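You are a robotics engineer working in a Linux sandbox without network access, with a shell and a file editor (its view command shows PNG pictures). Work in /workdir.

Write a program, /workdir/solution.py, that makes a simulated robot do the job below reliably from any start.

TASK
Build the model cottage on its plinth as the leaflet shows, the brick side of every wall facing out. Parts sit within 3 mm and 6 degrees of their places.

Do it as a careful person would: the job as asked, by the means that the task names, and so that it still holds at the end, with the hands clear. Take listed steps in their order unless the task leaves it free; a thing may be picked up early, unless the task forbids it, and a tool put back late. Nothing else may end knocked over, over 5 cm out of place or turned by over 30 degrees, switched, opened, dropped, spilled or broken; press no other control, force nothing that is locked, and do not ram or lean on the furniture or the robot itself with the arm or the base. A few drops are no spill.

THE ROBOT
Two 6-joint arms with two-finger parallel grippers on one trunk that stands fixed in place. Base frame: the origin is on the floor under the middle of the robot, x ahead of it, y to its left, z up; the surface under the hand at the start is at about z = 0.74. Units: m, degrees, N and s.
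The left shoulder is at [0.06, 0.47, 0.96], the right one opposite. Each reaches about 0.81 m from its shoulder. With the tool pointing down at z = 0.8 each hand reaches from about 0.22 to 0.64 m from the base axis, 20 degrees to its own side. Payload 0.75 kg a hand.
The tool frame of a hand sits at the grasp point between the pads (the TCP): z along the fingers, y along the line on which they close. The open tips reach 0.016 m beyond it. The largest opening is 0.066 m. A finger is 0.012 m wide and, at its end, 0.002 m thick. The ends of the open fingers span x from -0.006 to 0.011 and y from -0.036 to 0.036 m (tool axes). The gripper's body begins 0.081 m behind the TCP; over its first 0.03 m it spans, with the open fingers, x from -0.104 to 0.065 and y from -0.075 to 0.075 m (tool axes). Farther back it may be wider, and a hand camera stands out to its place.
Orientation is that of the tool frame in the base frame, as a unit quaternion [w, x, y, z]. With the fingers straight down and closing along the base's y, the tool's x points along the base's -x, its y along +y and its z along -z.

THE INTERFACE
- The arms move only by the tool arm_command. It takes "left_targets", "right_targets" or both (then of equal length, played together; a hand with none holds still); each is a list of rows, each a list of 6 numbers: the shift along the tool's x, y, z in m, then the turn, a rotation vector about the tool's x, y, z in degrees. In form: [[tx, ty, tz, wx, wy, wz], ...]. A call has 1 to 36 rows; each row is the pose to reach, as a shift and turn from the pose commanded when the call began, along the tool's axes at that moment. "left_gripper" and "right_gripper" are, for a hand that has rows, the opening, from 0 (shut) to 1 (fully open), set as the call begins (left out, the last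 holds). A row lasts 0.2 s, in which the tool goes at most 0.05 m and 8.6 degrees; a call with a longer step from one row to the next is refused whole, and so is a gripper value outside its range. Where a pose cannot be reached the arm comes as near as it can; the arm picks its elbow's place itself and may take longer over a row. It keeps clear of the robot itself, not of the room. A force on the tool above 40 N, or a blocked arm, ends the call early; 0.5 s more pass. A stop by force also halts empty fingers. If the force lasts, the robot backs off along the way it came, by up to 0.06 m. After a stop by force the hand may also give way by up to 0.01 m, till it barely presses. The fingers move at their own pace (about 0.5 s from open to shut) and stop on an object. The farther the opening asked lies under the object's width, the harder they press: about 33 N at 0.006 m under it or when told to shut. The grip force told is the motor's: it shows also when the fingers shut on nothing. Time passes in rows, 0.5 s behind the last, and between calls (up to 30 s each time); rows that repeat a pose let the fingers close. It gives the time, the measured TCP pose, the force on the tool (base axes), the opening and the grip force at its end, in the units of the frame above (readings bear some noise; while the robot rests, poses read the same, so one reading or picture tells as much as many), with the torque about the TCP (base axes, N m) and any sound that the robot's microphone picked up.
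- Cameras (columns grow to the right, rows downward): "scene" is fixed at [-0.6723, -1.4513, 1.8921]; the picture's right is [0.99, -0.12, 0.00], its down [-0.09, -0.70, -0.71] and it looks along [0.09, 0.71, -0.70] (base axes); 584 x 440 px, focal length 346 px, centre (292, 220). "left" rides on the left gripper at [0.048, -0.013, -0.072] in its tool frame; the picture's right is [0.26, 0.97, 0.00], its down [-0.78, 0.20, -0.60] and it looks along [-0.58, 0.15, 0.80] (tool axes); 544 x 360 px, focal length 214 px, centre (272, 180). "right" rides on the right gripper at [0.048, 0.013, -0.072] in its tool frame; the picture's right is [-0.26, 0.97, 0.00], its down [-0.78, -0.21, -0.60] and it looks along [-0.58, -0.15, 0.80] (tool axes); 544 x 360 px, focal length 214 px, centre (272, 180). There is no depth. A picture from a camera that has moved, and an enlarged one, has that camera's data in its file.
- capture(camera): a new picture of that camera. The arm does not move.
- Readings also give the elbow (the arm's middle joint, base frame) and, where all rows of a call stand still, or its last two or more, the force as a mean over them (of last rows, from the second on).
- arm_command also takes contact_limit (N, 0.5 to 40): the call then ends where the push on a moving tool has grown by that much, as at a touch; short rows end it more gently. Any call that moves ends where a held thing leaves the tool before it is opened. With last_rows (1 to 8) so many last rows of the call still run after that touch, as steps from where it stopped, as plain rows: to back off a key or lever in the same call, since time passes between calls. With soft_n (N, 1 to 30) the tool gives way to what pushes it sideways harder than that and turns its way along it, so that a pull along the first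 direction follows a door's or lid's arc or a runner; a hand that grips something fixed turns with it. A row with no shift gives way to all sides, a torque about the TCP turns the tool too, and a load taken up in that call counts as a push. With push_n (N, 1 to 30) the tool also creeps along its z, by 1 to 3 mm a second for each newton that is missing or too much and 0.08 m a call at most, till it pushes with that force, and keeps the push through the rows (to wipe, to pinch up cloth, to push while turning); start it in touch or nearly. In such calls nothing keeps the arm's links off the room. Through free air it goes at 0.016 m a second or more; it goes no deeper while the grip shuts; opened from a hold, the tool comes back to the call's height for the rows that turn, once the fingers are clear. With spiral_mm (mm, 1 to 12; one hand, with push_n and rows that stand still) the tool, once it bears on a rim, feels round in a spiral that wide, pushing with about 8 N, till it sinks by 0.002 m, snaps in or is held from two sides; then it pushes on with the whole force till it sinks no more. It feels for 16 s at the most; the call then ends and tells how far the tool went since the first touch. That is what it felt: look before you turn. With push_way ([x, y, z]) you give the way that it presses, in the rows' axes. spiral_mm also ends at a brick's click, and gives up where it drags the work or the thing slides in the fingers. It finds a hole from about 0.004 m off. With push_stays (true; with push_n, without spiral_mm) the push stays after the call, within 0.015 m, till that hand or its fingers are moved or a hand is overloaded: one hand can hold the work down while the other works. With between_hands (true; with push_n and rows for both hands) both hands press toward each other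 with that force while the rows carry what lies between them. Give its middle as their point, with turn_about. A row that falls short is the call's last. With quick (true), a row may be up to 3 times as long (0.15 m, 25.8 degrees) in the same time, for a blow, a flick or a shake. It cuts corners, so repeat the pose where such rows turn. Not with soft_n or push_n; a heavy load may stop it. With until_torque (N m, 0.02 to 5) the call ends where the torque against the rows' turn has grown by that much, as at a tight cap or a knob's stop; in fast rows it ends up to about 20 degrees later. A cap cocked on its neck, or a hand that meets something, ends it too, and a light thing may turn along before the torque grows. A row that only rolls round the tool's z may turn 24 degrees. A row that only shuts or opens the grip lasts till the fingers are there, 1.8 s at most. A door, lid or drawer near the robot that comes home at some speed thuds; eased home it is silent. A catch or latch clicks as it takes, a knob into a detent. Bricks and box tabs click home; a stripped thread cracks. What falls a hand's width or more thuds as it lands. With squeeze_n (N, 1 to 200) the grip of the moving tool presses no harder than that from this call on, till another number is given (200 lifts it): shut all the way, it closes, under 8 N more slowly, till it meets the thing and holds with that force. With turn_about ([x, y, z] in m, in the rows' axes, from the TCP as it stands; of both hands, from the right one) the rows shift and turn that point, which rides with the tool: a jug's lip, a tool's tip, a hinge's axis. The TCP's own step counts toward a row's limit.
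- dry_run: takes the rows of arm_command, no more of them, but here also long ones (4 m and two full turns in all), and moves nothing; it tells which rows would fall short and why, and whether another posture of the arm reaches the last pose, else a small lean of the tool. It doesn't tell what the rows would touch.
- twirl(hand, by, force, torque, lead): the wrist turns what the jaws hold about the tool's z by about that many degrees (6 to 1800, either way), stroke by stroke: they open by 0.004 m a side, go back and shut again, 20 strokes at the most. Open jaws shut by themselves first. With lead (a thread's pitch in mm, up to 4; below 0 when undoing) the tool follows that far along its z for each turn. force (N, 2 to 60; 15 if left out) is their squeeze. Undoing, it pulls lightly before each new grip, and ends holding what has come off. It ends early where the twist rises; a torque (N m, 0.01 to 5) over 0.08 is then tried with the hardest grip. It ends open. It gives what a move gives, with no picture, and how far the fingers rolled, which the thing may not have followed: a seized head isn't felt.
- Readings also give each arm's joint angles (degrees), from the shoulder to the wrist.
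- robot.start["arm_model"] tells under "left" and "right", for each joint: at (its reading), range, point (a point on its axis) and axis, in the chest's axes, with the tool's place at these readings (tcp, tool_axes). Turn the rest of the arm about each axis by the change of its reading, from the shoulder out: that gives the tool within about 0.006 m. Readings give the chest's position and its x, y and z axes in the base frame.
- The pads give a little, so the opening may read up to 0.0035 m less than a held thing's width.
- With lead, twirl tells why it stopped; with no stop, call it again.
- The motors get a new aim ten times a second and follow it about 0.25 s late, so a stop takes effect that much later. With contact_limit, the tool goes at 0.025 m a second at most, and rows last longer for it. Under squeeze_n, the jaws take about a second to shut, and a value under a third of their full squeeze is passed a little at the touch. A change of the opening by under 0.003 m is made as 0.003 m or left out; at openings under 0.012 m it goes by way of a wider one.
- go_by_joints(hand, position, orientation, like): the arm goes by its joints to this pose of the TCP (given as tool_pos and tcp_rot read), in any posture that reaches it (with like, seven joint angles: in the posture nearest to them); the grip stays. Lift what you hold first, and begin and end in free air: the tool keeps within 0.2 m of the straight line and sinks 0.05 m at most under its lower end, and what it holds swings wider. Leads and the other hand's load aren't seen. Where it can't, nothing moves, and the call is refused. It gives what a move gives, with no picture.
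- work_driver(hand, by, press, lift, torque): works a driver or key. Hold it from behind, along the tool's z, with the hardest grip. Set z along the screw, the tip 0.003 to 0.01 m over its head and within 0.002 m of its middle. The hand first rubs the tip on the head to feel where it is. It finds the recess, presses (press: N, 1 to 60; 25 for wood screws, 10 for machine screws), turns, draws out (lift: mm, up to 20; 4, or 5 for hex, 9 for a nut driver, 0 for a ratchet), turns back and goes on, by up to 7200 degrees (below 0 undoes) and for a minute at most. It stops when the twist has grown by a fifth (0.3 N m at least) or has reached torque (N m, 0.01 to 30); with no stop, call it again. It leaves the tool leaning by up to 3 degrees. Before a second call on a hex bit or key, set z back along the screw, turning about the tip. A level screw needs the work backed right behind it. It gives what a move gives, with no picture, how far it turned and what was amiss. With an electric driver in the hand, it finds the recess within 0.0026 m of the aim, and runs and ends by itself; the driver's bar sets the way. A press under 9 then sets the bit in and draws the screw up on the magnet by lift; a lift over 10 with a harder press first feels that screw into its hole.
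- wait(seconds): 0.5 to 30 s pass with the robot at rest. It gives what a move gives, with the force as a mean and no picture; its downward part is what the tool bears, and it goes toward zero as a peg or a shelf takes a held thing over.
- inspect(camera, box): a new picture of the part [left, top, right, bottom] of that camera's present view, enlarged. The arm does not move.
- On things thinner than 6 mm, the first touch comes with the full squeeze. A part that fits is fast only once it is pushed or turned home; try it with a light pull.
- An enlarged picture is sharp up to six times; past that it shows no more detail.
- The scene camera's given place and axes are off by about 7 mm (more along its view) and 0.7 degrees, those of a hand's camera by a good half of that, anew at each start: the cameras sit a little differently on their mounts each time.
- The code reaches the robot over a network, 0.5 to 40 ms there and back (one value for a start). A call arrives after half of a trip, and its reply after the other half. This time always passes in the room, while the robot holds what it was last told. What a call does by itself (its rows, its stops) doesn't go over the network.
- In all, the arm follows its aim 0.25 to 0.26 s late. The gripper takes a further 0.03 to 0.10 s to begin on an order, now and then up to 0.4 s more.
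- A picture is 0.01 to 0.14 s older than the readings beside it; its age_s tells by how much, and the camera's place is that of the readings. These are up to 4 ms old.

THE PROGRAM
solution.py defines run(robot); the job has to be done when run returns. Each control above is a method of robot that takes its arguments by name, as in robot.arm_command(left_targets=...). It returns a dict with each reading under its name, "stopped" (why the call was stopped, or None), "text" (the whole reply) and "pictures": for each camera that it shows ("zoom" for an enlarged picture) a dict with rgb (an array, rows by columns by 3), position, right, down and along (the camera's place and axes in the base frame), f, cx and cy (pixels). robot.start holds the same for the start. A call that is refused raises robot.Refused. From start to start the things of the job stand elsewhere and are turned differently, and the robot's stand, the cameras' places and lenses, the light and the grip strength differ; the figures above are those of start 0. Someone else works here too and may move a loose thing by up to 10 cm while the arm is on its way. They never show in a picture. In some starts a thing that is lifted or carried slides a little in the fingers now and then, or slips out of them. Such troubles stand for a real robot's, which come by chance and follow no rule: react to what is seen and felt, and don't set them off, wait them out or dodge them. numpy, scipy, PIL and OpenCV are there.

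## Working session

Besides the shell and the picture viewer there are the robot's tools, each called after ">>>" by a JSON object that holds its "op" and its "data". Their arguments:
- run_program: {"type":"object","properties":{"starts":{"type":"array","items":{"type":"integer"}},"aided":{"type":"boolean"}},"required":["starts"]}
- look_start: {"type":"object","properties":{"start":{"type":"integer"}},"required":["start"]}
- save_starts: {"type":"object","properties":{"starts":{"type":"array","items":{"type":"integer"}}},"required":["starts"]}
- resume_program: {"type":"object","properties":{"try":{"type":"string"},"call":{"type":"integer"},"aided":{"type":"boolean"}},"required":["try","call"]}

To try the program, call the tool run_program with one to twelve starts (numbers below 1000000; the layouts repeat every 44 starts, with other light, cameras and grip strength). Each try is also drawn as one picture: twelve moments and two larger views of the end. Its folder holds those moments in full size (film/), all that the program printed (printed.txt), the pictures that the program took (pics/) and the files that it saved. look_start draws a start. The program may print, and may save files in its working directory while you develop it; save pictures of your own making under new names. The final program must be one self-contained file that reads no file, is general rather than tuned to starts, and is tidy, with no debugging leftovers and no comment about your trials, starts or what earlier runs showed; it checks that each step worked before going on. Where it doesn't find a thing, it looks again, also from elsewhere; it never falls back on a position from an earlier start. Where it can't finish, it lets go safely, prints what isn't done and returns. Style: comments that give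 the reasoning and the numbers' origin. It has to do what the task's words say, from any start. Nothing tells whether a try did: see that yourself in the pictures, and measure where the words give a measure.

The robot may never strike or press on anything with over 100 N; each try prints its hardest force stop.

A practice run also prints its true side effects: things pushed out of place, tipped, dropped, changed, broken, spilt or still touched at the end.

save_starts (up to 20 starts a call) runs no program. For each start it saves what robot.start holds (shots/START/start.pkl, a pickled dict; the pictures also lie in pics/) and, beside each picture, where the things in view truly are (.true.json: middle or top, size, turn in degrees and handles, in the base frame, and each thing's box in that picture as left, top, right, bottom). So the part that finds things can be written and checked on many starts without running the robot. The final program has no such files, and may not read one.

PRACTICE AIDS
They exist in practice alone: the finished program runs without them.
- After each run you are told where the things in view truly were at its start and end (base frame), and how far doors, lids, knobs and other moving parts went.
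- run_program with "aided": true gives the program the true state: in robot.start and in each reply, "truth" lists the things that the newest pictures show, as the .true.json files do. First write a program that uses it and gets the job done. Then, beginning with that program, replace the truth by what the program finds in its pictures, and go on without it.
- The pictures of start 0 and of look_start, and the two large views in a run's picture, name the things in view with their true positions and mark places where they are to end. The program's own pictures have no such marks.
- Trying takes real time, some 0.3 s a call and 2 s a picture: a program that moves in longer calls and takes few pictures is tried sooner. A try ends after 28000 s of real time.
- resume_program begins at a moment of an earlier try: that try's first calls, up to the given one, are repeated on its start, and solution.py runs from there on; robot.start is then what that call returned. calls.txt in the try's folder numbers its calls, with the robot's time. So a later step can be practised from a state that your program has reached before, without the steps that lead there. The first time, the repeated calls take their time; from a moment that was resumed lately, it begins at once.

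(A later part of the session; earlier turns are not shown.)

```bash
cd /workdir; cat src/f_arm.py src/g_plinth.py src/h_room.py
```

```text
from c_robot import *  # DEV
from d_fit import *  # DEV
from e_kinematics import *  # DEV
from devlog import *  # DEV

# A joint sags in step with the lever of the weight that it bears (per metre), and stops short of its
# aim by its friction, which at the shoulder also grows with that lever. The figures come from moving
# the joints to and fro all over the reach; they leave a scatter of 0.5 mm a move.
SAG = np.array([0, 2.46, 1.19, 3.87, 2.51, 0]) * DEG
FRICTION = np.array([0.14, 0.56, 0.52, 0.18, 0.30, 0.18]) * DEG
LOAD_FRICTION = np.array([0, 1.14, 0, 0, 0, 0]) * DEG
SWING = np.array([0.08, 0, 0.12, 0.2, 0.2, 0.7]) * DEG     # each moves a held part by about 0.8 mm
FULL_OPENING = 0.066
PICTURE = np.array([544, 360])


def opening_of(width):
    return int(round(width / MM))


def camera_of(picture):
    U, _, V = np.linalg.svd(np.stack([picture["right"], picture["down"], picture["along"]], 1))
    return pose(picture["position"], U @ V)


class Arm:
    """One arm. `q` and `tool` are its true angles and pose: the readings plus the offsets found.
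    `bias` is what the last look showed to be left of the error; it holds near that place only."""

    def __init__(self, robot, side):
        self.robot, self.side = robot, side
        self.offsets, self.bias = np.zeros(6), np.eye(4)
        self.take(robot.start)
        self.guess_aim()
        picture = robot.start["pictures"][side]
        self.f = picture["f"]
        self.told_mount = self.mount = inv(forward(side, self.reading)) @ camera_of(picture)

    @property
    def q(self):
        return self.reading + self.offsets

    @property
    def tool(self):
        return self.bias @ forward(self.side, self.q)

    def take(self, reply):
        self.reading = read_joints(self.side, reply)
        self.width = reply[self.side + "_width"]
        self.force = np.array(reply[self.side + "_ft_force"])

    def play(self, q):
        """The joints' sag and friction in a posture."""
        tool, axes, points = chain(self.side, q)
        levers = cross(apply(tool, (0, 0, -0.1)) - points, axes)[:, 2]       # of the hand,
        levers[1] += 0.5 * cross(points[2] - points[1], axes[1])[2]         # and of the elbow at half its weight
        return SAG * levers, FRICTION + LOAD_FRICTION * np.abs(levers)

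    def guess_aim(self):
        """Rows count from the motors' aim, which is not told: not at the start, nor after a stop."""
        self.aim, self.free_moves = self.reading - self.play(self.reading)[0], 0

    def aims(self, path, stride):
        """Aims that take the joints through `path`, each leading by its friction the way it turns."""
        here, aims, lead = self.reading, [self.aim], np.zeros(6)
        for goal in np.asarray(path) - self.offsets:
            way = goal - here
            if (lead * way < -0.1 * DEG).any():     # the motors lag, and would cut the corner
                aims += aims[-1:] * 2
            lead = np.sign(way) * (np.abs(way) > 0.05 * DEG)
            distance, angle = apart(*(forward(self.side, here + way * np.arange(k, k + 8)[:, None] / 8)
                                      for k in (0, 1)))
            rows = 8 * max(distance.max() / stride, angle.max() / min(7.5 * DEG, 200 * DEG * stride))
            for share in np.linspace(0, 1, int(rows) + 2):      # the first only takes up the friction
                sag, friction = self.play(here + share * way)
                aim = here + share * way - sag + lead * friction
                if np.abs(aim - aims[-1]).max() > 1e-5:
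                    aims.append(aim)
            here = goal
        return aims[1:] or aims

    def send(self, aims, **options):
        """Plays aims in calls of 36 rows; returns why the arm was stopped, if it was."""
        for first in range(0, len(aims), 36):
            batch = aims[first:first + 36]
            local = inv(forward(self.side, self.aim)) @ forward(self.side, np.array(batch))
            rows = np.c_[local[:, :3, 3], rotvec(local[:, :3, :3]) / DEG]
            reply = self.robot.arm_command(**{self.side + "_targets": rows.tolist()}, **options)
            self.take(reply)
            self.aim = batch[-1]
            if reply["stopped"]:
                self.guess_aim()
                return reply["stopped"]
        return None

    def follow(self, path, stride=0.03, touching=False, **options):
        """Goes through the true joint angles of `path`, `stride` metres a row at most. In free air,
        what the turning joints leave undone tells how far the aim is misjudged; that is averaged."""
        turning = np.ptp([self.q, *path], axis=0) > 0.2 * DEG
        stopped = self.send(self.aims(path, stride), **options)
        note_move(self, path, touching, stopped)  # DEV
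        if not stopped and not touching:
            self.free_moves += 1
            self.aim = self.aim + turning * (self.q - path[-1]) * max(0.3, 1 / self.free_moves)
        return stopped

    def jiggle(self, goal, size=1.0):
        """Presses on toward a posture with the shoulder while the other joints swing through their
        friction, which otherwise keeps a chamfer from guiding the hand."""
        goal = goal - self.offsets
        sag, friction = self.play(goal)
        leads = hadamard(8)[:, [1, 0, 2, 3, 5, 6]] * (friction + size * SWING)
        return self.send(list(np.repeat(np.r_[leads, [leads.mean(0)]], 2, 0) + goal - sag))

    def grip(self, opening, squeeze=200):
        return self.send([self.aim] * 2, squeeze_n=squeeze,
                         **{self.side + "_gripper": float(np.clip(opening / FULL_OPENING, 0, 1))})

    def picture(self, points=None):
        """A new picture; with `points`, enlarged so that it just holds them (six times at most)."""
        if points is None:
            picture = self.robot.capture(camera=self.side)["pictures"][self.side]
        else:
            local = apply(inv(self.tool @ self.mount), points)
            pixels = np.clip(local[:, :2] / np.maximum(local[:, 2:], 0.02) * self.f + PICTURE / 2, 0, PICTURE)
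            size = PICTURE * np.clip((np.ptp(pixels, axis=0) / PICTURE).max() * 1.1, 1 / 6, 1)
            corner = np.clip((pixels.min(0) + pixels.max(0) - size) / 2, 0, PICTURE - size)
            box = [int(round(v)) for v in np.r_[corner, corner + size]]
            picture = self.robot.inspect(camera=self.side, box=box)["pictures"]["zoom"]
        # The arm creeps at rest; the picture tells where it is now.
        now = change_to(forward(self.side, self.reading), camera_of(picture) @ inv(self.told_mount))
        J = joint_jacobian(self.side, self.reading) / spread(0.01, 0.1)[:, None]
        self.reading = self.reading + np.linalg.solve(J.T @ J + np.eye(6) / (0.1 * DEG) ** 2,
                                                      J.T @ (now / spread(0.01, 0.1)))
        return View(picture, self.side, forward(self.side, self.q), self.mount, hand_shape(self.side, opening_of(self.width)))


def calibrate(arms, sightings, plinth):
    """Finds the joints' offsets, the cameras' mounts and the plinth's place that explain all
    sightings: (side, readings, plinth in the camera's axes, covariance). Returns the plinth's
    pose and each sighting's misfit in standard deviations."""
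    scale = np.r_[np.tile(np.r_[np.full(6, 3 * DEG), spread(0.5, 4)], 2), 0.1, 0.1, 1]
    sides = np.array([SIDES.index(s[0]) for s in sightings])
    readings, seen = (np.array([s[k] for s in sightings]) for k in (1, 2))
    # Offsets and mounts explain the hand's pose to about 0.2 degree and 0.6 mm.
    whiten = np.array([np.linalg.inv(np.linalg.cholesky(s[3] + np.diag(spread(0.2, 0.6) ** 2))) for s in sightings])

    def unpack(x):
        x = x * scale
        found = [(x[12 * i:12 * i + 6], nudged(arms[side].told_mount, x[12 * i + 6:12 * i + 12]))
                 for i, side in enumerate(SIDES)]
        return found, upright(plinth[0, 3] + x[24], plinth[1, 3] + x[25], plinth[2, 3], yaw_of(plinth) + x[26])

    def misfit(x):
        found, place = unpack(x)
        cameras = np.zeros_like(seen)
        for i, (offsets, mount) in enumerate(found):
            cameras[sides == i] = forward(SIDES[i], readings[sides == i] + offsets) @ mount
        return np.r_[(whiten @ change_to(place, cameras @ seen)[:, :, None]).ravel(), x]

    rough = least_squares(misfit, np.zeros(27), max_nfev=6)
    result = least_squares(misfit, rough.x, loss="soft_l1", f_scale=2.0, max_nfev=15)
    found, place = unpack(result.x)
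    for side, (offsets, mount) in zip(SIDES, found):
        arms[side].offsets, arms[side].mount = offsets, mount
    return place, np.sqrt((result.fun[:-27].reshape(-1, 6) ** 2).mean(1))
from f_arm import *  # DEV
from c_kit import *  # DEV

# ----------------------------------------------------------------------------
# First guesses for the flat things, from top views of the table in 4 mm cells. They are
# correlated in warmth (red against blue) and brightness, which needs no knowledge of the light.
# ----------------------------------------------------------------------------
CELL = 4


def plinth_template():
    """A warm floor and path in cold cobbles, and dark holes."""
    x, y = np.meshgrid(np.arange(-102, 103, CELL), np.arange(-84, 85, CELL))
    hole = within(x, y, HOLES)
    return np.dstack([np.where(within(x, y, [FLOOR]), 1, 0.5 * within(x, y, [PATH])) * ~hole + 0.4 * hole, -0.8 * hole])


def board_template(board):
    """Warm wood with a margin of the cold table; on one board the colder roof."""
    x, y = np.meshgrid(np.arange(-152, 153, CELL), np.arange(-172, 173, CELL))
    roof = within(x, y, [((-106, 66), (-8, 128))]) * (board == "roof board")
    return np.dstack([within(x, y, [((-125, 125), (-145, 145))]) - 1.3 * roof, 0 * x])


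def matches(views, template, middles, yaws, brightness):
    """The best pose for each middle of a search field 0.8 m wide and each yaw, best first."""
    template, n, pictures, found = template.astype(np.float32), 200, [], []
    for view in views:
        picture = np.dstack([view.log[..., 0] - view.log[..., 2], brightness * view.log.mean(2)])
        pictures.append((picture - picture[view.open].mean(0)) * view.open[..., None])
    cells = np.dstack([*np.meshgrid(*[np.arange(n) - n / 2] * 2), np.zeros((n, n))]) * CELL * MM
    for middle, yaw in itertools.product(middles, yaws):
        T, scores = upright(*middle, yaw), 0
        for view, picture in zip(views, pictures):
            pixels = view.project(view.tool @ view.mount, apply(T, cells))[0].astype(np.float32)
            top = cv2.remap(picture, pixels, None, cv2.INTER_LINEAR) + RANDOM.normal(0, 0.03, (n, n, 2)).astype(np.float32)
            scores = scores + cv2.matchTemplate(top, template, cv2.TM_CCOEFF_NORMED)
        _, score, _, at = cv2.minMaxLoc(scores)
        found.append((score, T @ upright(*(np.array(at) + (np.array(template.shape[1::-1]) - 1 - n) / 2) * CELL * MM, 0)))
    return [T for _, T in sorted(found, key=lambda f: -f[0])]


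def plinth_guesses(view):
    """An uncalibrated camera may be 6 degrees off, which makes the plinth look a tenth larger or smaller."""
    middles = [(0.47, 0, PLINTH_TOP + z) for z in (-0.03, 0, 0.03)]
    return matches([view], plinth_template(), middles, np.arange(0, 360, 6) * DEG, 0.5)[:6]


def sight_plinth(view, guess, slack):
    """Fits the plinth to one picture, first without the cobbles, whose pattern repeats."""
    fit = Fit([view], {view.frame: view.tool, "plinth": guess}, {"plinth": Prior(guess, slack)},
              {"plinth": SHAPES["plinth"]}, ["plinth"], 600)
    return fit.trace(fine=False).settle(10, 7, 5, 3, 2).trace(fine=True).settle(2.5, 1.5, 1.5)
from f_arm import *  # DEV

# ----------------------------------------------------------------------------
# Moving about without touching anything
# ----------------------------------------------------------------------------
OTHER = dict(zip(SIDES, SIDES[::-1]))
DOWN = np.diag([-1.0, 1, -1])
# The joints' ranges less a margin. The elbow stays bent by 15 degrees, as a stretched arm
# is hard to steer, and the wrist by 18, as its two roll joints would line up.
LOWEST = np.array([-110, -60, 26, -168, 18, -168]) * DEG
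HIGHEST = np.array([110, 67, 150, 168, 121, 168]) * DEG
EFFORT = np.array([1.5, 1.5, 1.2, 0.6, 0.6, 0.35])      # how much a joint's turning counts in a way's length
HOME = {side: inverse(side, pose((0.24, y, 1.10), DOWN)) for side, y in zip(SIDES, (0.5, -0.5))}


class Trouble(Exception):
    """A step did not work; the message says what was seen or felt."""


def allowed(Q, by=0.0):
    """Within the ranges, widened by so much; the bulky side of the hand must not fold back against the forearm."""
    folded = Q[..., 4] + 22 * DEG * np.maximum(0, -np.cos(Q[..., 5])) > HIGHEST[4] + by
    return ((Q > LOWEST - by) & (Q < HIGHEST + by)).all(-1) & ~folded


def strain(Q):
    """A cost for postures near full stretch, a straight wrist or the ends of the ranges."""
    room = np.minimum(Q - LOWEST, HIGHEST - Q) / (np.array([10, 10, 22, 60, 20, 20]) * DEG)
    return (np.clip(1 - room, 0, 1) ** 2).sum(-1)


class Room:
    """The arms, and the things as far as they are known."""

    def __init__(self, robot):
        self.robot = robot
        self.arms = {side: Arm(robot, side) for side in SIDES}
        self.shapes = {"surroundings": SURROUNDINGS}
        self.places = {"surroundings": np.eye(4)}       # things at rest
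        self.bases = {}                                 # name -> the board or plinth that it rests on
        self.built = {}                                 # name -> its place on the plinth
        self.lost = dict.fromkeys(NAMES)                # name -> where it was last, if it has been seen
        self.held = {}                                  # side -> (name, pose in the tool)
        self.widths = {}                                # side -> the opening read when it was gripped
        self.doubtful = {}                              # name -> its pose: built in, but not seen to sit right
        self.setbacks = 0                               # troubles since the last part went in

    def imagined(self):
        """A copy, to try out a guess in."""
        twin = copy.copy(self)
        twin.__dict__.update({key: dict(value) for key, value in vars(self).items() if isinstance(value, dict)})
        return twin

    def holder(self, name):
        return next((side for side in self.held if self.held[side][0] == name), None)

    def pose_of(self, name):
        side = self.holder(name)
        return self.arms[side].tool @ self.held[side][1] if side else self.places[name]

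    def links(self, side, Q, width):
        """An arm's bodies at many postures: [(name, shape, poses)]."""
        tool, axes, points = chain(side, Q)
        y, z = axes[..., 2, :], axes[..., 3, :]
        return [(side, hand_shape(side, opening_of(width)), tool),
                (side + " forearm", FOREARM_SHAPE, pose(points[..., 2, :], np.stack([cross(y, z), y, z], -1)))]

    def bodies(self, sides=SIDES, without=()):
        """All that is there now, with the given arms and their loads: [(name, shape, pose)]."""
        found = [(name, self.shapes[name], T) for name, T in self.places.items()]
        for side in sides:
            arm = self.arms[side]
            found += [(name, shape, arm.bias @ T) for name, shape, T in self.links(side, arm.q, arm.width)]
            if side in self.held:
                name, grasp = self.held[side]
                found.append((name, self.shapes[name], arm.tool @ grasp))
        return [body for body in found if body[0] not in without]

    def gaps(self, side, Q, others, width=None, load=None, cap=0.025):
        """How clear an arm, with a load (shape, pose in the tool), stays of other bodies."""
        moving = self.links(side, Q, self.arms[side].width if width is None else width)
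        if load:
            moving.append((None, load[0], moving[0][2] @ load[1]))
        return clearance(solids_of(moving), solids_of(others), cap)

    def load(self, side):
        if side in self.held:
            return self.shapes[self.held[side][0]], self.held[side][1]
        return None

    def route(self, side, goal, margin):
        """Via points from here to a posture, or None: the shortest way through a net of likely
        postures, whose links are checked only when a way uses them."""
        start, others, load = self.arms[side].q, self.bodies([OTHER[side]]), self.load(side)
        ends = np.array([start, goal])
        tools, end_gaps = forward(side, ends), np.maximum(self.gaps(side, ends, others, load=load), 0)
        nodes = [ends, [HOME[side]]]
        for d in (0.04, 0.09, 0.16):
            nodes += [inverse(side, shifted(tools, EZ * d)), inverse(side, tools @ pose(-EZ * d)),
                      ends - np.array([0, 2.2 * d, 0, 0, 0, 0]), ends + np.array([0, -4 * d, 2.5 * d, 0, 0, 0])]
        nodes = np.concatenate(nodes)
        likely = nodes[np.isfinite(nodes).all(1)]
        a, b = likely[RANDOM.integers(len(likely), size=(2, 70))]
        nodes = np.r_[likely, a + (b - a) * RANDOM.random((70, 6)) + RANDOM.normal(size=(70, 6)) * 6 * DEG]

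        def clear(Q):
            # Close to the ends the way need not be clearer than they are.
            away = np.linalg.norm(forward(side, Q)[:, None, :3, 3] - tools[:, :3, 3], axis=2)
            need = np.minimum(margin, (end_gaps - 1.5 * MM + 0.15 * away).min(1))
            return (self.gaps(side, Q, others, load=load, cap=margin) >= need) | (need < 0)

        nodes = nodes[(np.arange(len(nodes)) < 2) | allowed(nodes) & clear(nodes)]
        costs = np.linalg.norm((nodes[:, None] - nodes) * EFFORT, axis=2) + 0.2
        checked = set()
        for _ in range(200):
            total, previous = dijkstra(costs, indices=0, return_predecessors=True)
            if not np.isfinite(total[1]):
                break
            way = [1]
            while way[0]:
                way.insert(0, previous[way[0]])
            for i, k in set(zip(way, way[1:])) - checked:
                share = np.linspace(0, 1, int(costs[i, k] / 0.025))[:, None]     # about every centimetre
                if not clear(nodes[i] + share * (nodes[k] - nodes[i])).all():
                    costs[i, k] = costs[k, i] = 0
                    break
                checked.add((i, k))
            else:
                return nodes[way[1:]]
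        return None

    def go(self, side, goal):
        """Brings an arm to a posture, sending the other one home if it is in the way."""
        other = OTHER[side]
        if not (self.visit(side, goal) or self.visit(other, HOME[other]) and self.visit(side, goal)
                or self.visit(side, goal, margin=0.007)):
            raise Trouble(f"no free way for the {side} arm")

    def open_wide(self, side):
        """Gets the fingers of an empty hand out of its camera's way, if they have the room."""
        arm = self.arms[side]
        if (side not in self.held and arm.width < FULL_OPENING - 3 * MM
                and self.gaps(side, arm.q[None], self.bodies([OTHER[side]]), FULL_OPENING)[0] > 6 * MM):
            arm.grip(FULL_OPENING)

    def go_home(self):
        for side in sorted(SIDES, key=lambda side: -self.arms[side].tool[2, 3]):
            self.go(side, HOME[side])

    def visit(self, side, posture, margin=0.016):
        """Brings an arm to a posture if the way is free as things stand, and tells whether it was."""
        if np.abs(self.arms[side].q - posture).max() < 0.01:
            return True
        way = self.route(side, posture, margin)
        if way is not None:
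            self.arms[side].bias = np.eye(4)
            self.follow(side, way)
        return way is not None

    def follow(self, side, path, stride=None, **options):
        stopped = self.arms[side].follow(path, stride or (0.025 if side in self.held else 0.04), **options)
        self.check_load(side)
        if stopped:
            raise Trouble(f"the {side} arm was stopped: {stopped}")

    def line(self, side, goals):
        """The postures along straight ways of the tool from pose to pose."""
        corners, way = inv(self.arms[side].bias) @ [self.arms[side].tool, *goals], []
        for a, b in zip(corners, corners[1:]):
            distance, angle = apart(a, b)
            n = int(max(distance / 0.03, angle / (8 * DEG))) + 1
            way.extend(nudged(a, change_to(a, b) * np.arange(1, n + 1)[:, None] / n))
        path = inverse(side, np.array(way))
        if not ((path > LOWEST - 9 * DEG) & (path < HIGHEST + 4 * DEG)).all():
            raise Trouble(f"a straight move is out of the {side} arm's reach")
        return path

    def slide(self, side, *goals, stride=0.012, touching=False):
        self.follow(side, self.line(side, goals), stride, touching=touching)

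    def feel(self, side, *goals, stride=0.005):
        """A slow straight move that may end on something. Friction alone changes the force reading by up to 15 N."""
        stopped = self.arms[side].follow(self.line(side, goals), stride, touching=True, contact_limit=20)
        self.check_load(side)
        return stopped

    def check_load(self, side):
        """The thinnest part, the door, reads 3.7 mm between the pads."""
        if side in self.held:
            name, width = self.held[side][0], self.arms[side].width
            change, self.widths[side] = width - self.widths[side], width
            if width < 2 * MM:
                grasp = self.held.pop(side)[1]
                if not self.holder(name):
                    self.lost[name] = self.arms[side].tool @ grasp
                raise Trouble(f"the {name} has left the {side} hand")
            if abs(change) > 2 * MM:
                raise Trouble(f"the {name} has shifted in the {side} hand")

    def viewpoints(self, side, points, distance, others, elevation=(25, 90), count=250, margin=0.02):
        """Free postures that aim the camera at points, their cameras, and which points each one sees."""
        arm, n = self.arms[side], 30 * count
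        self.open_wide(side)
        bearing, roll = RANDOM.uniform(-np.pi, np.pi, (2, n))
        R = about(2, bearing) @ about(1, np.pi / 2 + RANDOM.uniform(*elevation, n) * DEG) @ about(2, roll)
        # The fingers leave the picture free from the tool's z axis to 25 degrees beside it.
        turn = R @ about(1, 12 * DEG)
        eyes = (points.min(0) + points.max(0)) / 2 - RANDOM.uniform(*distance, (n, 1)) * R[:, :, 2]
        Q = inverse(side, pose(eyes - turn @ arm.mount[:3, 3], turn))
        Q = Q[allowed(Q) & (np.abs(Q[:, 3]) < 100 * DEG)][:2 * count]
        Q = Q[self.gaps(side, Q, others, load=self.load(side), cap=margin) >= margin][:count]
        return Q, forward(side, Q) @ arm.mount, self.visible(side, Q, points, real(others))

    def visible(self, side, Q, points, others):
        """For each posture, which of the points are in the picture and not hidden."""
        arm, tools = self.arms[side], forward(side, Q)
        local = (points - tools[:, None, :3, 3]) @ tools[:, :3, :3]
        seen = (local - arm.mount[:3, 3]) @ arm.mount[:3, :3]
        free = (np.abs(seen[..., :2]) * arm.f < seen[..., 2:] * (PICTURE / 2 - 6)).all(2)
        own = [(side, hand_shape(side, opening_of(arm.width)), np.eye(4))]
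        own += [("load", *self.load(side))] if side in self.held else []
        free[free] = unhidden(arm.mount[:3, 3], local[free], own, 2 * MM)
        view, point = np.nonzero(free)
        free[free] = unhidden((tools @ arm.mount)[view, :3, 3], points[point], others, -0.5 * MM)
        return free


def real(bodies):
    """Without the margins that are only kept clear of."""
    return [body for body in bodies if body[0] not in ("surroundings", "outskirts", "unknown")]


def solids_of(bodies):
    return [(solid, T) for _, shape, T in bodies for solid in shape.solids]
```

```bash
cd /workdir; cat src/i_plan.py src/j_look.py
```

```text
from h_room import *  # DEV

# ----------------------------------------------------------------------------
# Choosing grasps. An arm reaches the far parts only with its hand tilted, and some not
# in any grasp that it could also build them in with; these change hands in the air.
# ----------------------------------------------------------------------------
PAD = np.array([2, 0, 10]) * MM     # where the pads hold a thing: 6 mm short of the tips (tool axes)
BACK = pose((0, 0, -0.05))          # from a grasp to where the fingers are clear of the thing
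ROOMY, TIGHT = 18 * MM, 9 * MM      # how much wider than a thing the fingers open
HOVER = 18 * MM                     # a part waits so high over its hole, and is lifted so far out of one


class Part:
    """A kind of part. width: between the pads; entry: how far it slides into its place; turns: how
    many ways round it fits; contacts: where the pads may hold it, with the cost of each place."""

    def __init__(self, kind, width, entry, turns, closings, contacts, step=15):
        self.shape, self.width, self.entry = SHAPES[kind], width * MM, entry * MM
        self.turns = pose(R=about(2, np.arange(turns) * 2 * np.pi / turns))
        self.closings, self.contacts, self.step = closings, contacts, step

    def grasps(self):
        """Poses of the tool in the part's axes, every `step` degrees round each contact, and their costs."""
        rows = np.array(list(itertools.product(range(len(self.contacts)), self.closings, np.arange(0, 360, self.step))))
        contact = np.array(self.contacts, float)[rows[:, 0].astype(int)]
        R = about(2, rows[:, 1] * DEG) @ about(1, rows[:, 2] * DEG)
        G = pose(contact[:, :3] * MM - R @ PAD, R)
        body = solids_of([(None, self.shape, np.eye(4))])

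        def gaps(opening, tools):
            return clearance(solids_of([(None, hand_shape(side, opening_of(opening)), tools) for side in SIDES]), body, 0.01)

        fits = (gaps(self.width + 4 * MM, G) > 0) & (gaps(self.width + ROOMY, G) > 4 * MM) & (gaps(0, G @ BACK) > 8 * MM)
        return G[fits], contact[fits, 3]


SQUARE, FLAT, ROUND = (0, 90, 180, 270), (0, 180), range(0, 360, 30)
WALL_CONTACTS = [(x, 0, 63, abs(x) / 100) for x in range(-48, 49, 6)] + [(x, 0, 14, 0.5) for x in (-46, 22, 46)]
PARTS = {
    "pier": Part("pier", 23.3, 15, 1, SQUARE, [(0, 0, z, cost) for z, cost in ((65, 0.6), (61, 0), (48, 0.1), (30, 0.3), (10, 0.5))], 9),
    "doorway wall": Part("doorway wall", 6.5, 72, 1, FLAT, WALL_CONTACTS, 7.5),
    "weathered wall": Part("weathered wall", 6.5, 72, 1, FLAT, WALL_CONTACTS, 7.5),
    "gable": Part("gable", 6.5, 72, 1, FLAT, [(0, 0, 104, 0), (-18, 0, 90, 0.1), (18, 0, 90, 0.1), (-34, 0, 78, 0.3),
                                              (34, 0, 78, 0.3), (-24, 0, 14, 0.5), (24, 0, 14, 0.5)]),
    "door": Part("door", 5.3, 10, 1, FLAT, [(0, 0, 47, 0), (0, 0, 2, 1)], 7.5),
    "stack": Part("stack", 21.5, 16, 4, SQUARE, [(0, 0, z, cost) for z, cost in ((141, 0), (115, 0), (80, 0.2), (30, 0.5))]),
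    "lamp post": Part("lamp post", 14.5, 15, 12, ROUND, [(0, 0, 66, 0), (0, 0, 6, 1)]),
    "pot": Part("pot", 17.5, 10, 12, ROUND, [(0, 0, 13, 0)]),
    "roof": Part("roof", 10, 46, 1, FLAT, [(x, 0, 67.5, abs(x) / 40) for x in (-8, -25, -45, -70, 70)])}


def kind_of(name):
    return name if name in SHAPES else next(kind for kind in SHAPES if kind in name)


def part_of(name):
    return PARTS[kind_of(name)]


def posture_costs(room, side, tools, others, width, load=None):
    """The cost of taking an arm through each row of tool poses; infinite where it cannot. What can only
    just be done is a last resort; it also keeps a plan alive when a closer look changes things a little."""
    Q = inverse(side, tools)
    able = allowed(Q, 2.5 * DEG).all(1)
    Q, costs = Q[able], np.full(len(tools), np.inf)
    if len(Q):
        gaps = room.gaps(side, Q.reshape(-1, 6), others, width, load, cap=0.012).reshape(len(Q), -1).min(1)
        barely = (gaps < 1.5 * MM) | ~allowed(Q).all(1)
        costs[able] = np.where(gaps > 0, 2 * strain(Q).max(1) + 3 * (1 - gaps / 0.012) ** 3 + 12 * barely, np.inf)
    return costs


def approach_costs(room, side, tools, others, width):
    """The costs of bringing the open fingers to tool poses, or away from them, and the openings."""
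    way = tools[:, None] @ pose(BACK[:3, 3] * np.array([0, 0.3, 0.65, 1])[:, None])
    costs = np.array([posture_costs(room, side, way, others, width + extra) + penalty
                      for extra, penalty in ((ROOMY, 0), (TIGHT, 0.6))])
    return costs.min(0), width + np.where(costs.argmin(0), TIGHT, ROOMY)


def rise_costs(room, side, tools, others, width, heights):
    """The costs of taking the closed hand straight up or down between two heights over tool poses."""
    way = np.stack([shifted(tools, EZ * z) for z in np.linspace(*heights, 4)], 1)
    return posture_costs(room, side, way, others, width)


def lift_height(room, name):
    """Enough to draw a part out of its place on the plinth, out of its rack, or from behind a rail."""
    entry = part_of(name).entry
    return (entry if room.bases.get(name) == "plinth" else min(entry, 22 * MM)) + HOVER


def pick_costs(room, name):
    """For each arm and grasp. A part that another one lies on had better wait."""
    part, others, lift = part_of(name), room.bodies((), [name]), lift_height(room, name)
    tools = room.places[name] @ part.grasps[0]
    loose = [body for body in others if body[0] in NAMES and body[0] not in room.bases]
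    rising = solids_of([(name, part.shape, shifted(room.places[name], np.outer([0.012, 0.025], EZ)))])
    covered = bool(loose) and clearance(rising, solids_of(loose), 0.01).min() <= 0
    return np.array([4 * covered + part.grasps[1] + approach_costs(room, side, tools, others, part.width)[0] +
                     0.5 * rise_costs(room, side, tools, others, part.width, (0, lift)) for side in SIDES])


def place_costs(room, name, target, side, grasps):
    """For each grasp: the cost of building a part in, the best way round for the part, and how far
    short of its seat it is let go. Between the gables a tilted hand may have no room to see a
    wall all the way down; well into its grooves, that slides home by itself."""
    part, others = part_of(name), room.bodies((), [name])
    tools = ((target @ part.turns)[:, None] @ grasps).reshape(-1, 4, 4)
    shorts = np.array([0, 8, 16, 24, 32, 40, 48] if part.entry > 0.05 else [0]) * MM
    costs = []
    for short in shorts:
        # Pushing along the fingers keeps a part from turning in them; nor is it turned round without need.
        cost = 1.5 * (1 + tools[:, 2, 2]) + (short > 0) + short / 0.015 + 0.4 * (np.arange(len(tools)) >= len(grasps))
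        cost += 0.5 * rise_costs(room, side, tools, others, part.width, (short, part.entry + HOVER))
        able = np.isfinite(cost)
        cost[able] += approach_costs(room, side, shifted(tools[able], EZ * short), others, part.width)[0]
        costs.append(cost)
        if cost.min() < 1.5 and len(grasps) > 1:
            break
    costs = np.reshape(costs, (-1, len(grasps)))
    short, turn = np.divmod(costs.argmin(0), len(part.turns))
    return costs.min(0), part.turns[turn], shorts[short]


@functools.lru_cache(maxsize=None)
def meeting_postures(side):
    """Easy postures that put a hand between the shoulders, well over the kit."""
    n = 30000
    Q = inverse(side, pose(RANDOM.uniform((0.28, -0.08, 1.0), (0.44, 0.08, 1.16), (n, 3)),
                           Rotation.from_quat(RANDOM.normal(size=(n, 4))).as_matrix()))
    Q = Q[allowed(Q)]
    return Q[np.argsort(strain(Q))[:3000]]


def meeting(room, name, giver, grasp, take):
    """The giver's posture for handing a thing over, or None."""
    part, taker, others = part_of(name), OTHER[giver], room.bodies((), [name])
    Q = meeting_postures(giver)
    tools = {giver: forward(giver, Q)}
    tools[taker] = tools[giver] @ inv(grasp) @ take
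    costs = np.zeros(len(Q))
    for side in SIDES:
        for T in (tools[side], tools[side] @ BACK):
            P = inverse(side, T)
            costs += np.where(allowed(P), strain(P) + 0.1 * (P[:, 3] ** 2), np.inf)
    for i in np.argsort(costs)[:min(8, np.isfinite(costs).sum())]:
        postures = {side: inverse(side, np.array([tools[side][i], tools[side][i] @ BACK])) for side in SIDES}
        forearm = {side: room.links(side, postures[side][0], part.width)[1:] for side in SIDES}
        if all(room.gaps(side, postures[side], others + forearm[OTHER[side]], part.width + ROOMY,
                         (part.shape, inv(grasp)) if side == giver else None, cap=0.03).min() >= 0.03 for side in SIDES):
            return Q[i]
    return None


HANDOVER_COST = 5


def handover_costs(giver, grasps, takes, width, besides, limit):
    """The cost for each grasp of the giver and each of the taker, with what the pair costs
    `besides`; infinite where the open hands come within 7 mm. The pairs are tried in the order
    of their promise, as long as they may beat `limit`, a function of the costs so far."""
    mine, theirs = (hand_shape(side, opening_of(width + TIGHT + 3 * MM)) for side in (giver, OTHER[giver]))
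    between = inv(grasps)[:, None] @ takes
    facing, pads = between[..., 2, 2], np.linalg.norm(between[..., :3, :3] @ PAD + between[..., :3, 3] - PAD, axis=2)
    least = np.where((facing < 0.55) & (pads > 0.02), besides + HANDOVER_COST + 0.5 * (facing + 0.4) ** 2, np.inf)
    costs, order = np.full(least.shape, np.inf), cheapest(least, 30000)
    for first in range(0, len(order), 1000):
        pairs = tuple(order[first:first + 1000].T)
        if least[pairs][0] >= limit(costs):
            break
        gaps = clearance(solids_of([(None, theirs, between[pairs])]), solids_of([(None, mine, np.eye(4))]), 0.02)
        costs[pairs] = np.where(gaps > 7 * MM, least[pairs] + 4 * (1 - gaps / 0.02) ** 2, np.inf)
    return costs


def cheapest(costs, count):
    """The indices of the least of some costs, without the infinite ones."""
    order = np.argsort(costs, axis=None)[:min(count, np.isfinite(costs).sum())]
    return order if costs.ndim == 1 else np.transpose(np.unravel_index(order, costs.shape))


def handover_series(room, name, starts, ends, limit):
    """The cheapest series [(side, grasp)] with up to three changes of hands that costs less than
    `limit`, or None. starts: side -> (grasps, costs); ends: side -> costs of the part's grasps."""
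    part, found, limit = part_of(name), None, min(limit, 50.0)
    grasps = part.grasps[0]
    between = grasps[np.isclose(np.sin(4 * np.arccos(np.clip(grasps[:, 2, 2], -1, 1))), 0)]     # every 45 degrees
    # A front: the hand that has the part, its possible grasps, their costs and the series that lead there.
    fronts = [(side, G, costs, [[(side, grasp)] for grasp in G]) for side, (G, costs) in starts.items()]
    for _ in range(3):
        for giver, G, costs, series in fronts:
            taker = OTHER[giver]
            total = handover_costs(giver, G, grasps, part.width, costs[:, None] + ends[taker],
                                   lambda c: min(limit, np.partition(c, 9, axis=None)[9]))
            for i, k in cheapest(total, 30):
                whole = series[i] + [(taker, grasps[k])]
                if total[i, k] < limit and all(meeting(room, name, side, grasp, take) is not None
                                               for (side, grasp), (_, take) in zip(whole, whole[1:])):
                    limit, found = total[i, k], whole
        bound, onward = limit - HANDOVER_COST - min(end.min() for end in ends.values()), []
        for giver, G, costs, series in fronts:
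            total = handover_costs(giver, G, between, part.width, costs[:, None], lambda c: bound)
            onward.append((OTHER[giver], between, total.min(0),
                           [series[i] + [(OTHER[giver], grasp)] for i, grasp in zip(total.argmin(0), between)]))
        fronts = onward
    return found


def plan(room, names, sites):
    """Which of some like parts goes to the first of their sites, and by what series of grasps; or None.
    After troubles the costs are blurred, so that another way gets its turn."""
    grasps = part_of(names[0]).grasps[0]

    def blurred(costs):
        return costs + RANDOM.exponential(0.5 * room.setbacks, costs.shape)

    ends = [blurred(np.array([place_costs(room, names[0], room.places["plinth"] @ site, side, grasps)[0] for side in SIDES]))
            for site in sites]
    for side, (name, grasp) in room.held.items():
        direct = place_costs(room, name, room.places["plinth"] @ sites[0], side, inv(grasp)[None])[0][0]
        series = handover_series(room, name, {side: (inv(grasp)[None], np.zeros(1))}, dict(zip(SIDES, ends[0])), direct)
        return (name, series or [(side, inv(grasp))]) if series or np.isfinite(direct) else None
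    picks = [blurred(pick_costs(room, name)) for name in names]
    # Each site should get a part that needs no change of hands, and the first one a part that can be had now.
    guess = np.array([[min((pick + end).min(), pick.min() + end.min() + HANDOVER_COST + 2, 100 if k == 0 else 30)
                       for k, end in enumerate(ends)] for pick in picks])
    orders = sorted(itertools.permutations(range(len(names))), key=lambda order: guess[order, range(len(order))].sum())
    for i in dict.fromkeys(order[0] for order in orders):
        direct = picks[i] + ends[0]
        series = handover_series(room, names[i], {side: (grasps, costs) for side, costs in zip(SIDES, picks[i])},
                                 dict(zip(SIDES, ends[0])), direct.min())
        series = series or [(SIDES[arm], grasps[k]) for arm, k in cheapest(direct, 1)]
        if series:
            return names[i], series
    return None
from i_plan import *  # DEV
from g_plinth import *  # DEV
from devlog import *  # DEV

# ----------------------------------------------------------------------------
# Measuring known things with the hands' cameras
# ----------------------------------------------------------------------------
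BASES = ("plinth", "wall board", "roof board")
BASE_SLACK = spread((0.05, 0.05, 0.4), (1.5, 1.5, 0.2))     # they slide a little when pressed on
LOOSE_SLACK = spread(2, 2)                                  # of a thing about to be measured
GRIP_SLACK = spread((1.2, 2.5, 1.5), (2.5, 0.8, 2.5))       # tool axes: the pads fix only what they close on
LEAD = 0.06             # in support, that a part needs over its lookalikes; by chance they come out up to 0.03 ahead


def rest_slack(room, name):
    """How far a thing that has been measured and left alone may be from where it is taken to be.
    Built parts stand flat in their holes, but nothing holds the roof along its ridge, and it may tilt the stack."""
    if name in BASES:
        return BASE_SLACK
    if name == "roof":
        return spread(1, (2.5, 0.7, 0.7))
    pushed = name == "stack" and "roof" in room.built
    return spread((0.4, 0.4, 1.5), (0.6, 0.6, 0.3)) if name in room.built and not pushed else spread(1, 0.7)


def put(room, name, T, base=None):
    room.shapes[name], room.places[name] = SHAPES[kind_of(name)], T
    room.lost.pop(name, None)
    room.bases.pop(name, None)
    if base:
        room.bases[name] = base


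def take_away(room, name):
    for known in (room.places, room.bases, room.built, room.doubtful):
        known.pop(name, None)


def lose(room, name):
    room.lost[name] = room.places[name]
    take_away(room, name)


def middle_of(room, name):
    return apply(room.pose_of(name), room.shapes[name].middle)


def neighbours(room, point, without=(), reach=0.1, count=3):
    """The parts at rest that are nearest to a point and the boards under them, as landmarks."""
    away = {name: np.linalg.norm(middle_of(room, name) - point) for name in room.places
            if name in NAMES and name not in without}
    near = [name for name in sorted(away, key=away.get)[:count] if away[name] < reach]
    return near + sorted({room.bases[name] for name in [*near, *without] if name in room.bases})


def measure(room, views, name, slack, landmarks=(), guess=None):
    """Fits a thing, the hands and some landmarks round it to pictures. A held thing's slack is about the pads."""
    bodies = real(room.bodies(SIDES if any(view.frame in SIDES for view in views) else ()))
    poses, priors, holder = {n: T for n, _, T in bodies}, {}, room.holder(name)
    poses[name] = poses[name] if guess is None else guess
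    for other in [*landmarks, name]:
        base = room.bases.get(other)
        priors[other] = Prior(inv(poses.get(base, np.eye(4))) @ poses[other], slack if other == name else rest_slack(room, other), base)
    if holder:
        priors[holder] = Prior(forward(holder, room.arms[holder].q), HAND_SLACK)
        priors[name] = Prior(pose(PAD), slack, holder, inv(poses[name]) @ poses[holder] @ pose(PAD))
    for view in views:
        priors[view.frame] = Prior(view.tool, view.slack)
        poses.setdefault(view.frame, view.tool)
    return Fit(views, poses, priors, {n: shape for n, shape, _ in bodies}, [name, *landmarks]).hunt()


def adopt(room, fit, name):
    """Takes over what a fit found for a thing, the hands and the bases. What rests on a base goes
    with it; built parts count as being in their places, lest errors add up."""
    for base in set(BASES) & set(fit.priors):
        T, before = fit.poses[base], inv(room.places[base])
        T = upright(T[0, 3], T[1, 3], room.places[base][2, 3], yaw_of(T))
        room.places[base] = T
        for other in [n for n in room.bases if room.bases[n] == base]:
            room.places[other] = T @ before @ room.places[other]
    for side in set(SIDES) & set(fit.priors):
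        room.arms[side].bias = fit.poses[side] @ inv(forward(side, room.arms[side].q))
    if room.holder(name):
        room.held[room.holder(name)] = name, inv(fit.poses[room.holder(name)]) @ fit.poses[name]
    elif name not in BASES and name not in room.built:
        room.places[name] = fit.poses[name]


def surround(room, name, by=0.015):
    """The corners of a box round a thing."""
    shape = room.shapes[name]
    return apply(room.pose_of(name), shape.bounds.corners + by * np.sign(shape.bounds.corners - shape.middle))


def recognise(room, views, name, slack, landmarks, guesses=(None,)):
    """The fit of a thing that is about where it is expected, or at one of some guesses; or None.
    Its `lead` tells by how much it beats the fits that have the thing another way round."""
    def rating(fit):
        support, count = fit.support(name)
        return support * count / (count + 10)

    for factor in (1, 3):
        fits = [measure(room, views, name, slack * factor, landmarks, guess) for guess in guesses]
        fit = max(fits, key=rating)
        fit.lead = rating(fit) - max([rating(f) for f in fits if apart(f.poses[name], fit.poses[name])[1] > 45 * DEG], default=0)
        support, count = fit.support(name)
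        note_fit(room, fit, name)  # DEV
        if support > SEEN and count >= 12:
            return fit
    return None


def look(room, sides, name, slack, landmarks=()):
    """Measures a thing with the cameras as they stand; tells whether it was where it is expected."""
    fit = recognise(room, [room.arms[side].picture(surround(room, name)) for side in sides], name, slack, landmarks)
    if fit:
        adopt(room, fit, name)
    return fit is not None


def skin(room, name, near=None, count=40):
    """Some points just off a thing's faces, all over it or on its third nearest to a point, and their normals."""
    T, patches = room.pose_of(name), room.shapes[name].patches
    if near is not None:
        patches = patches[np.argsort(np.linalg.norm(apply(T, patches[:, :3]) - near, axis=1))[:len(patches) // 3]]
    patches = patches[RANDOM.permutation(len(patches))[:count]]
    return apply(T, patches[:, :3] + 2 * MM * patches[:, 3:6]), patches[:, 3:6] @ T[:3, :3].T


def watch(room, side, groups, others, taken):
    """Brings a camera to where it sees the most of each group (points, normals, weight), and
    from another side than the cameras `taken`."""
    points, normals = (np.concatenate([group[k] for group in groups]) for k in (0, 1))
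    middle = groups[0][0].mean(0)
    Q, cameras, free = room.viewpoints(side, points, (0.19, 0.33), others, (8, 60), margin=0.025)
    sight = cameras[:, None, :3, 3] - points
    shown = free * np.sqrt(np.maximum((unit(sight) * normals).sum(2), 0)) / np.linalg.norm(sight, axis=2)
    score = -0.3 * strain(Q) - 0.05 * np.linalg.norm((Q - room.arms[side].q) * EFFORT, axis=1)
    for part, (_, _, weight) in zip(np.split(shown, np.cumsum([len(g[0]) for g in groups]), 1), groups):
        score += weight * np.log(part.mean(1) + 0.02)
    for eye in taken:
        score += 0.7 * np.log(np.linalg.norm(cross(unit(cameras[:, :3, 3] - middle), unit(eye - middle)), axis=1) + 0.05)
    if not any(room.visit(side, q) for q in Q[np.argsort(-score)[:8]]):
        raise Trouble(f"no place for the {side} hand to watch from")


def top_of(room, name, T):
    return apply(T, EZ * room.shapes[name].corners[:, 2].max())


def observe(room, side, name, slack, guides, point, way=(), move=True, guesses=(None,)):
    """Measures a part against what it is to meet: the tops of its guides, or else the plinth at a point. The
    hand that handles it looks, and the other one from the side. That one keeps out of the `way` (bodies), and
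    goes on to further places while the views disagree or leave a doubt of over 0.6 mm. Returns the fit or None."""
    own, watcher = room.arms[side], room.arms[OTHER[side]]
    anchors = {guide: top_of(room, guide, room.places[guide]) for guide in guides} or {"plinth": point}
    near = neighbours(room, point, [name, *guides], 0.12, 3 - len(guides) // 2)
    landmarks = list(dict.fromkeys(["plinth", *guides] + [n for n in near if n in room.built]))
    groups = [(*skin(room, name), 1.0)] + [(*skin(room, n, p, 40 // len(anchors)), 0.7 / len(anchors)) for n, p in anchors.items()]
    scope = np.concatenate([surround(room, name)] + [points for points, _, _ in groups[1:]])
    groups += [(*skin(room, n, count=25), 0.6 / len(landmarks)) for n in landmarks]
    if name == "roof":
        scope = np.r_[scope, surround(room, "plinth", 0)]
    views, best = [], None
    for _ in range(3):
        if move or views:
            eyes = [(view.tool @ view.mount)[:3, 3] for view in views] or [(own.tool @ own.mount)[:3, 3]]
            views[1:] = [view.kept() for view in views[1:]]
            watch(room, watcher.side, groups, room.bodies([side]) + list(way), eyes)
        views = (views or [own.picture(scope)]) + [watcher.picture(scope)]
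        fit = recognise(room, views, name, slack, landmarks, guesses)
        if fit:
            best, doubt = fit, max(fit.doubt(name, *anchor) for anchor in anchors.items())
            note("   doubt", round(doubt / MM, 2), "lead", round(fit.lead, 2))  # DEV
            if doubt < 0.6 * MM and fit.weakest(name) > (SEEN + SURE) / 2 and fit.lead > LEAD:
                break
    if best:
        adopt(room, best, name)
    return best
```

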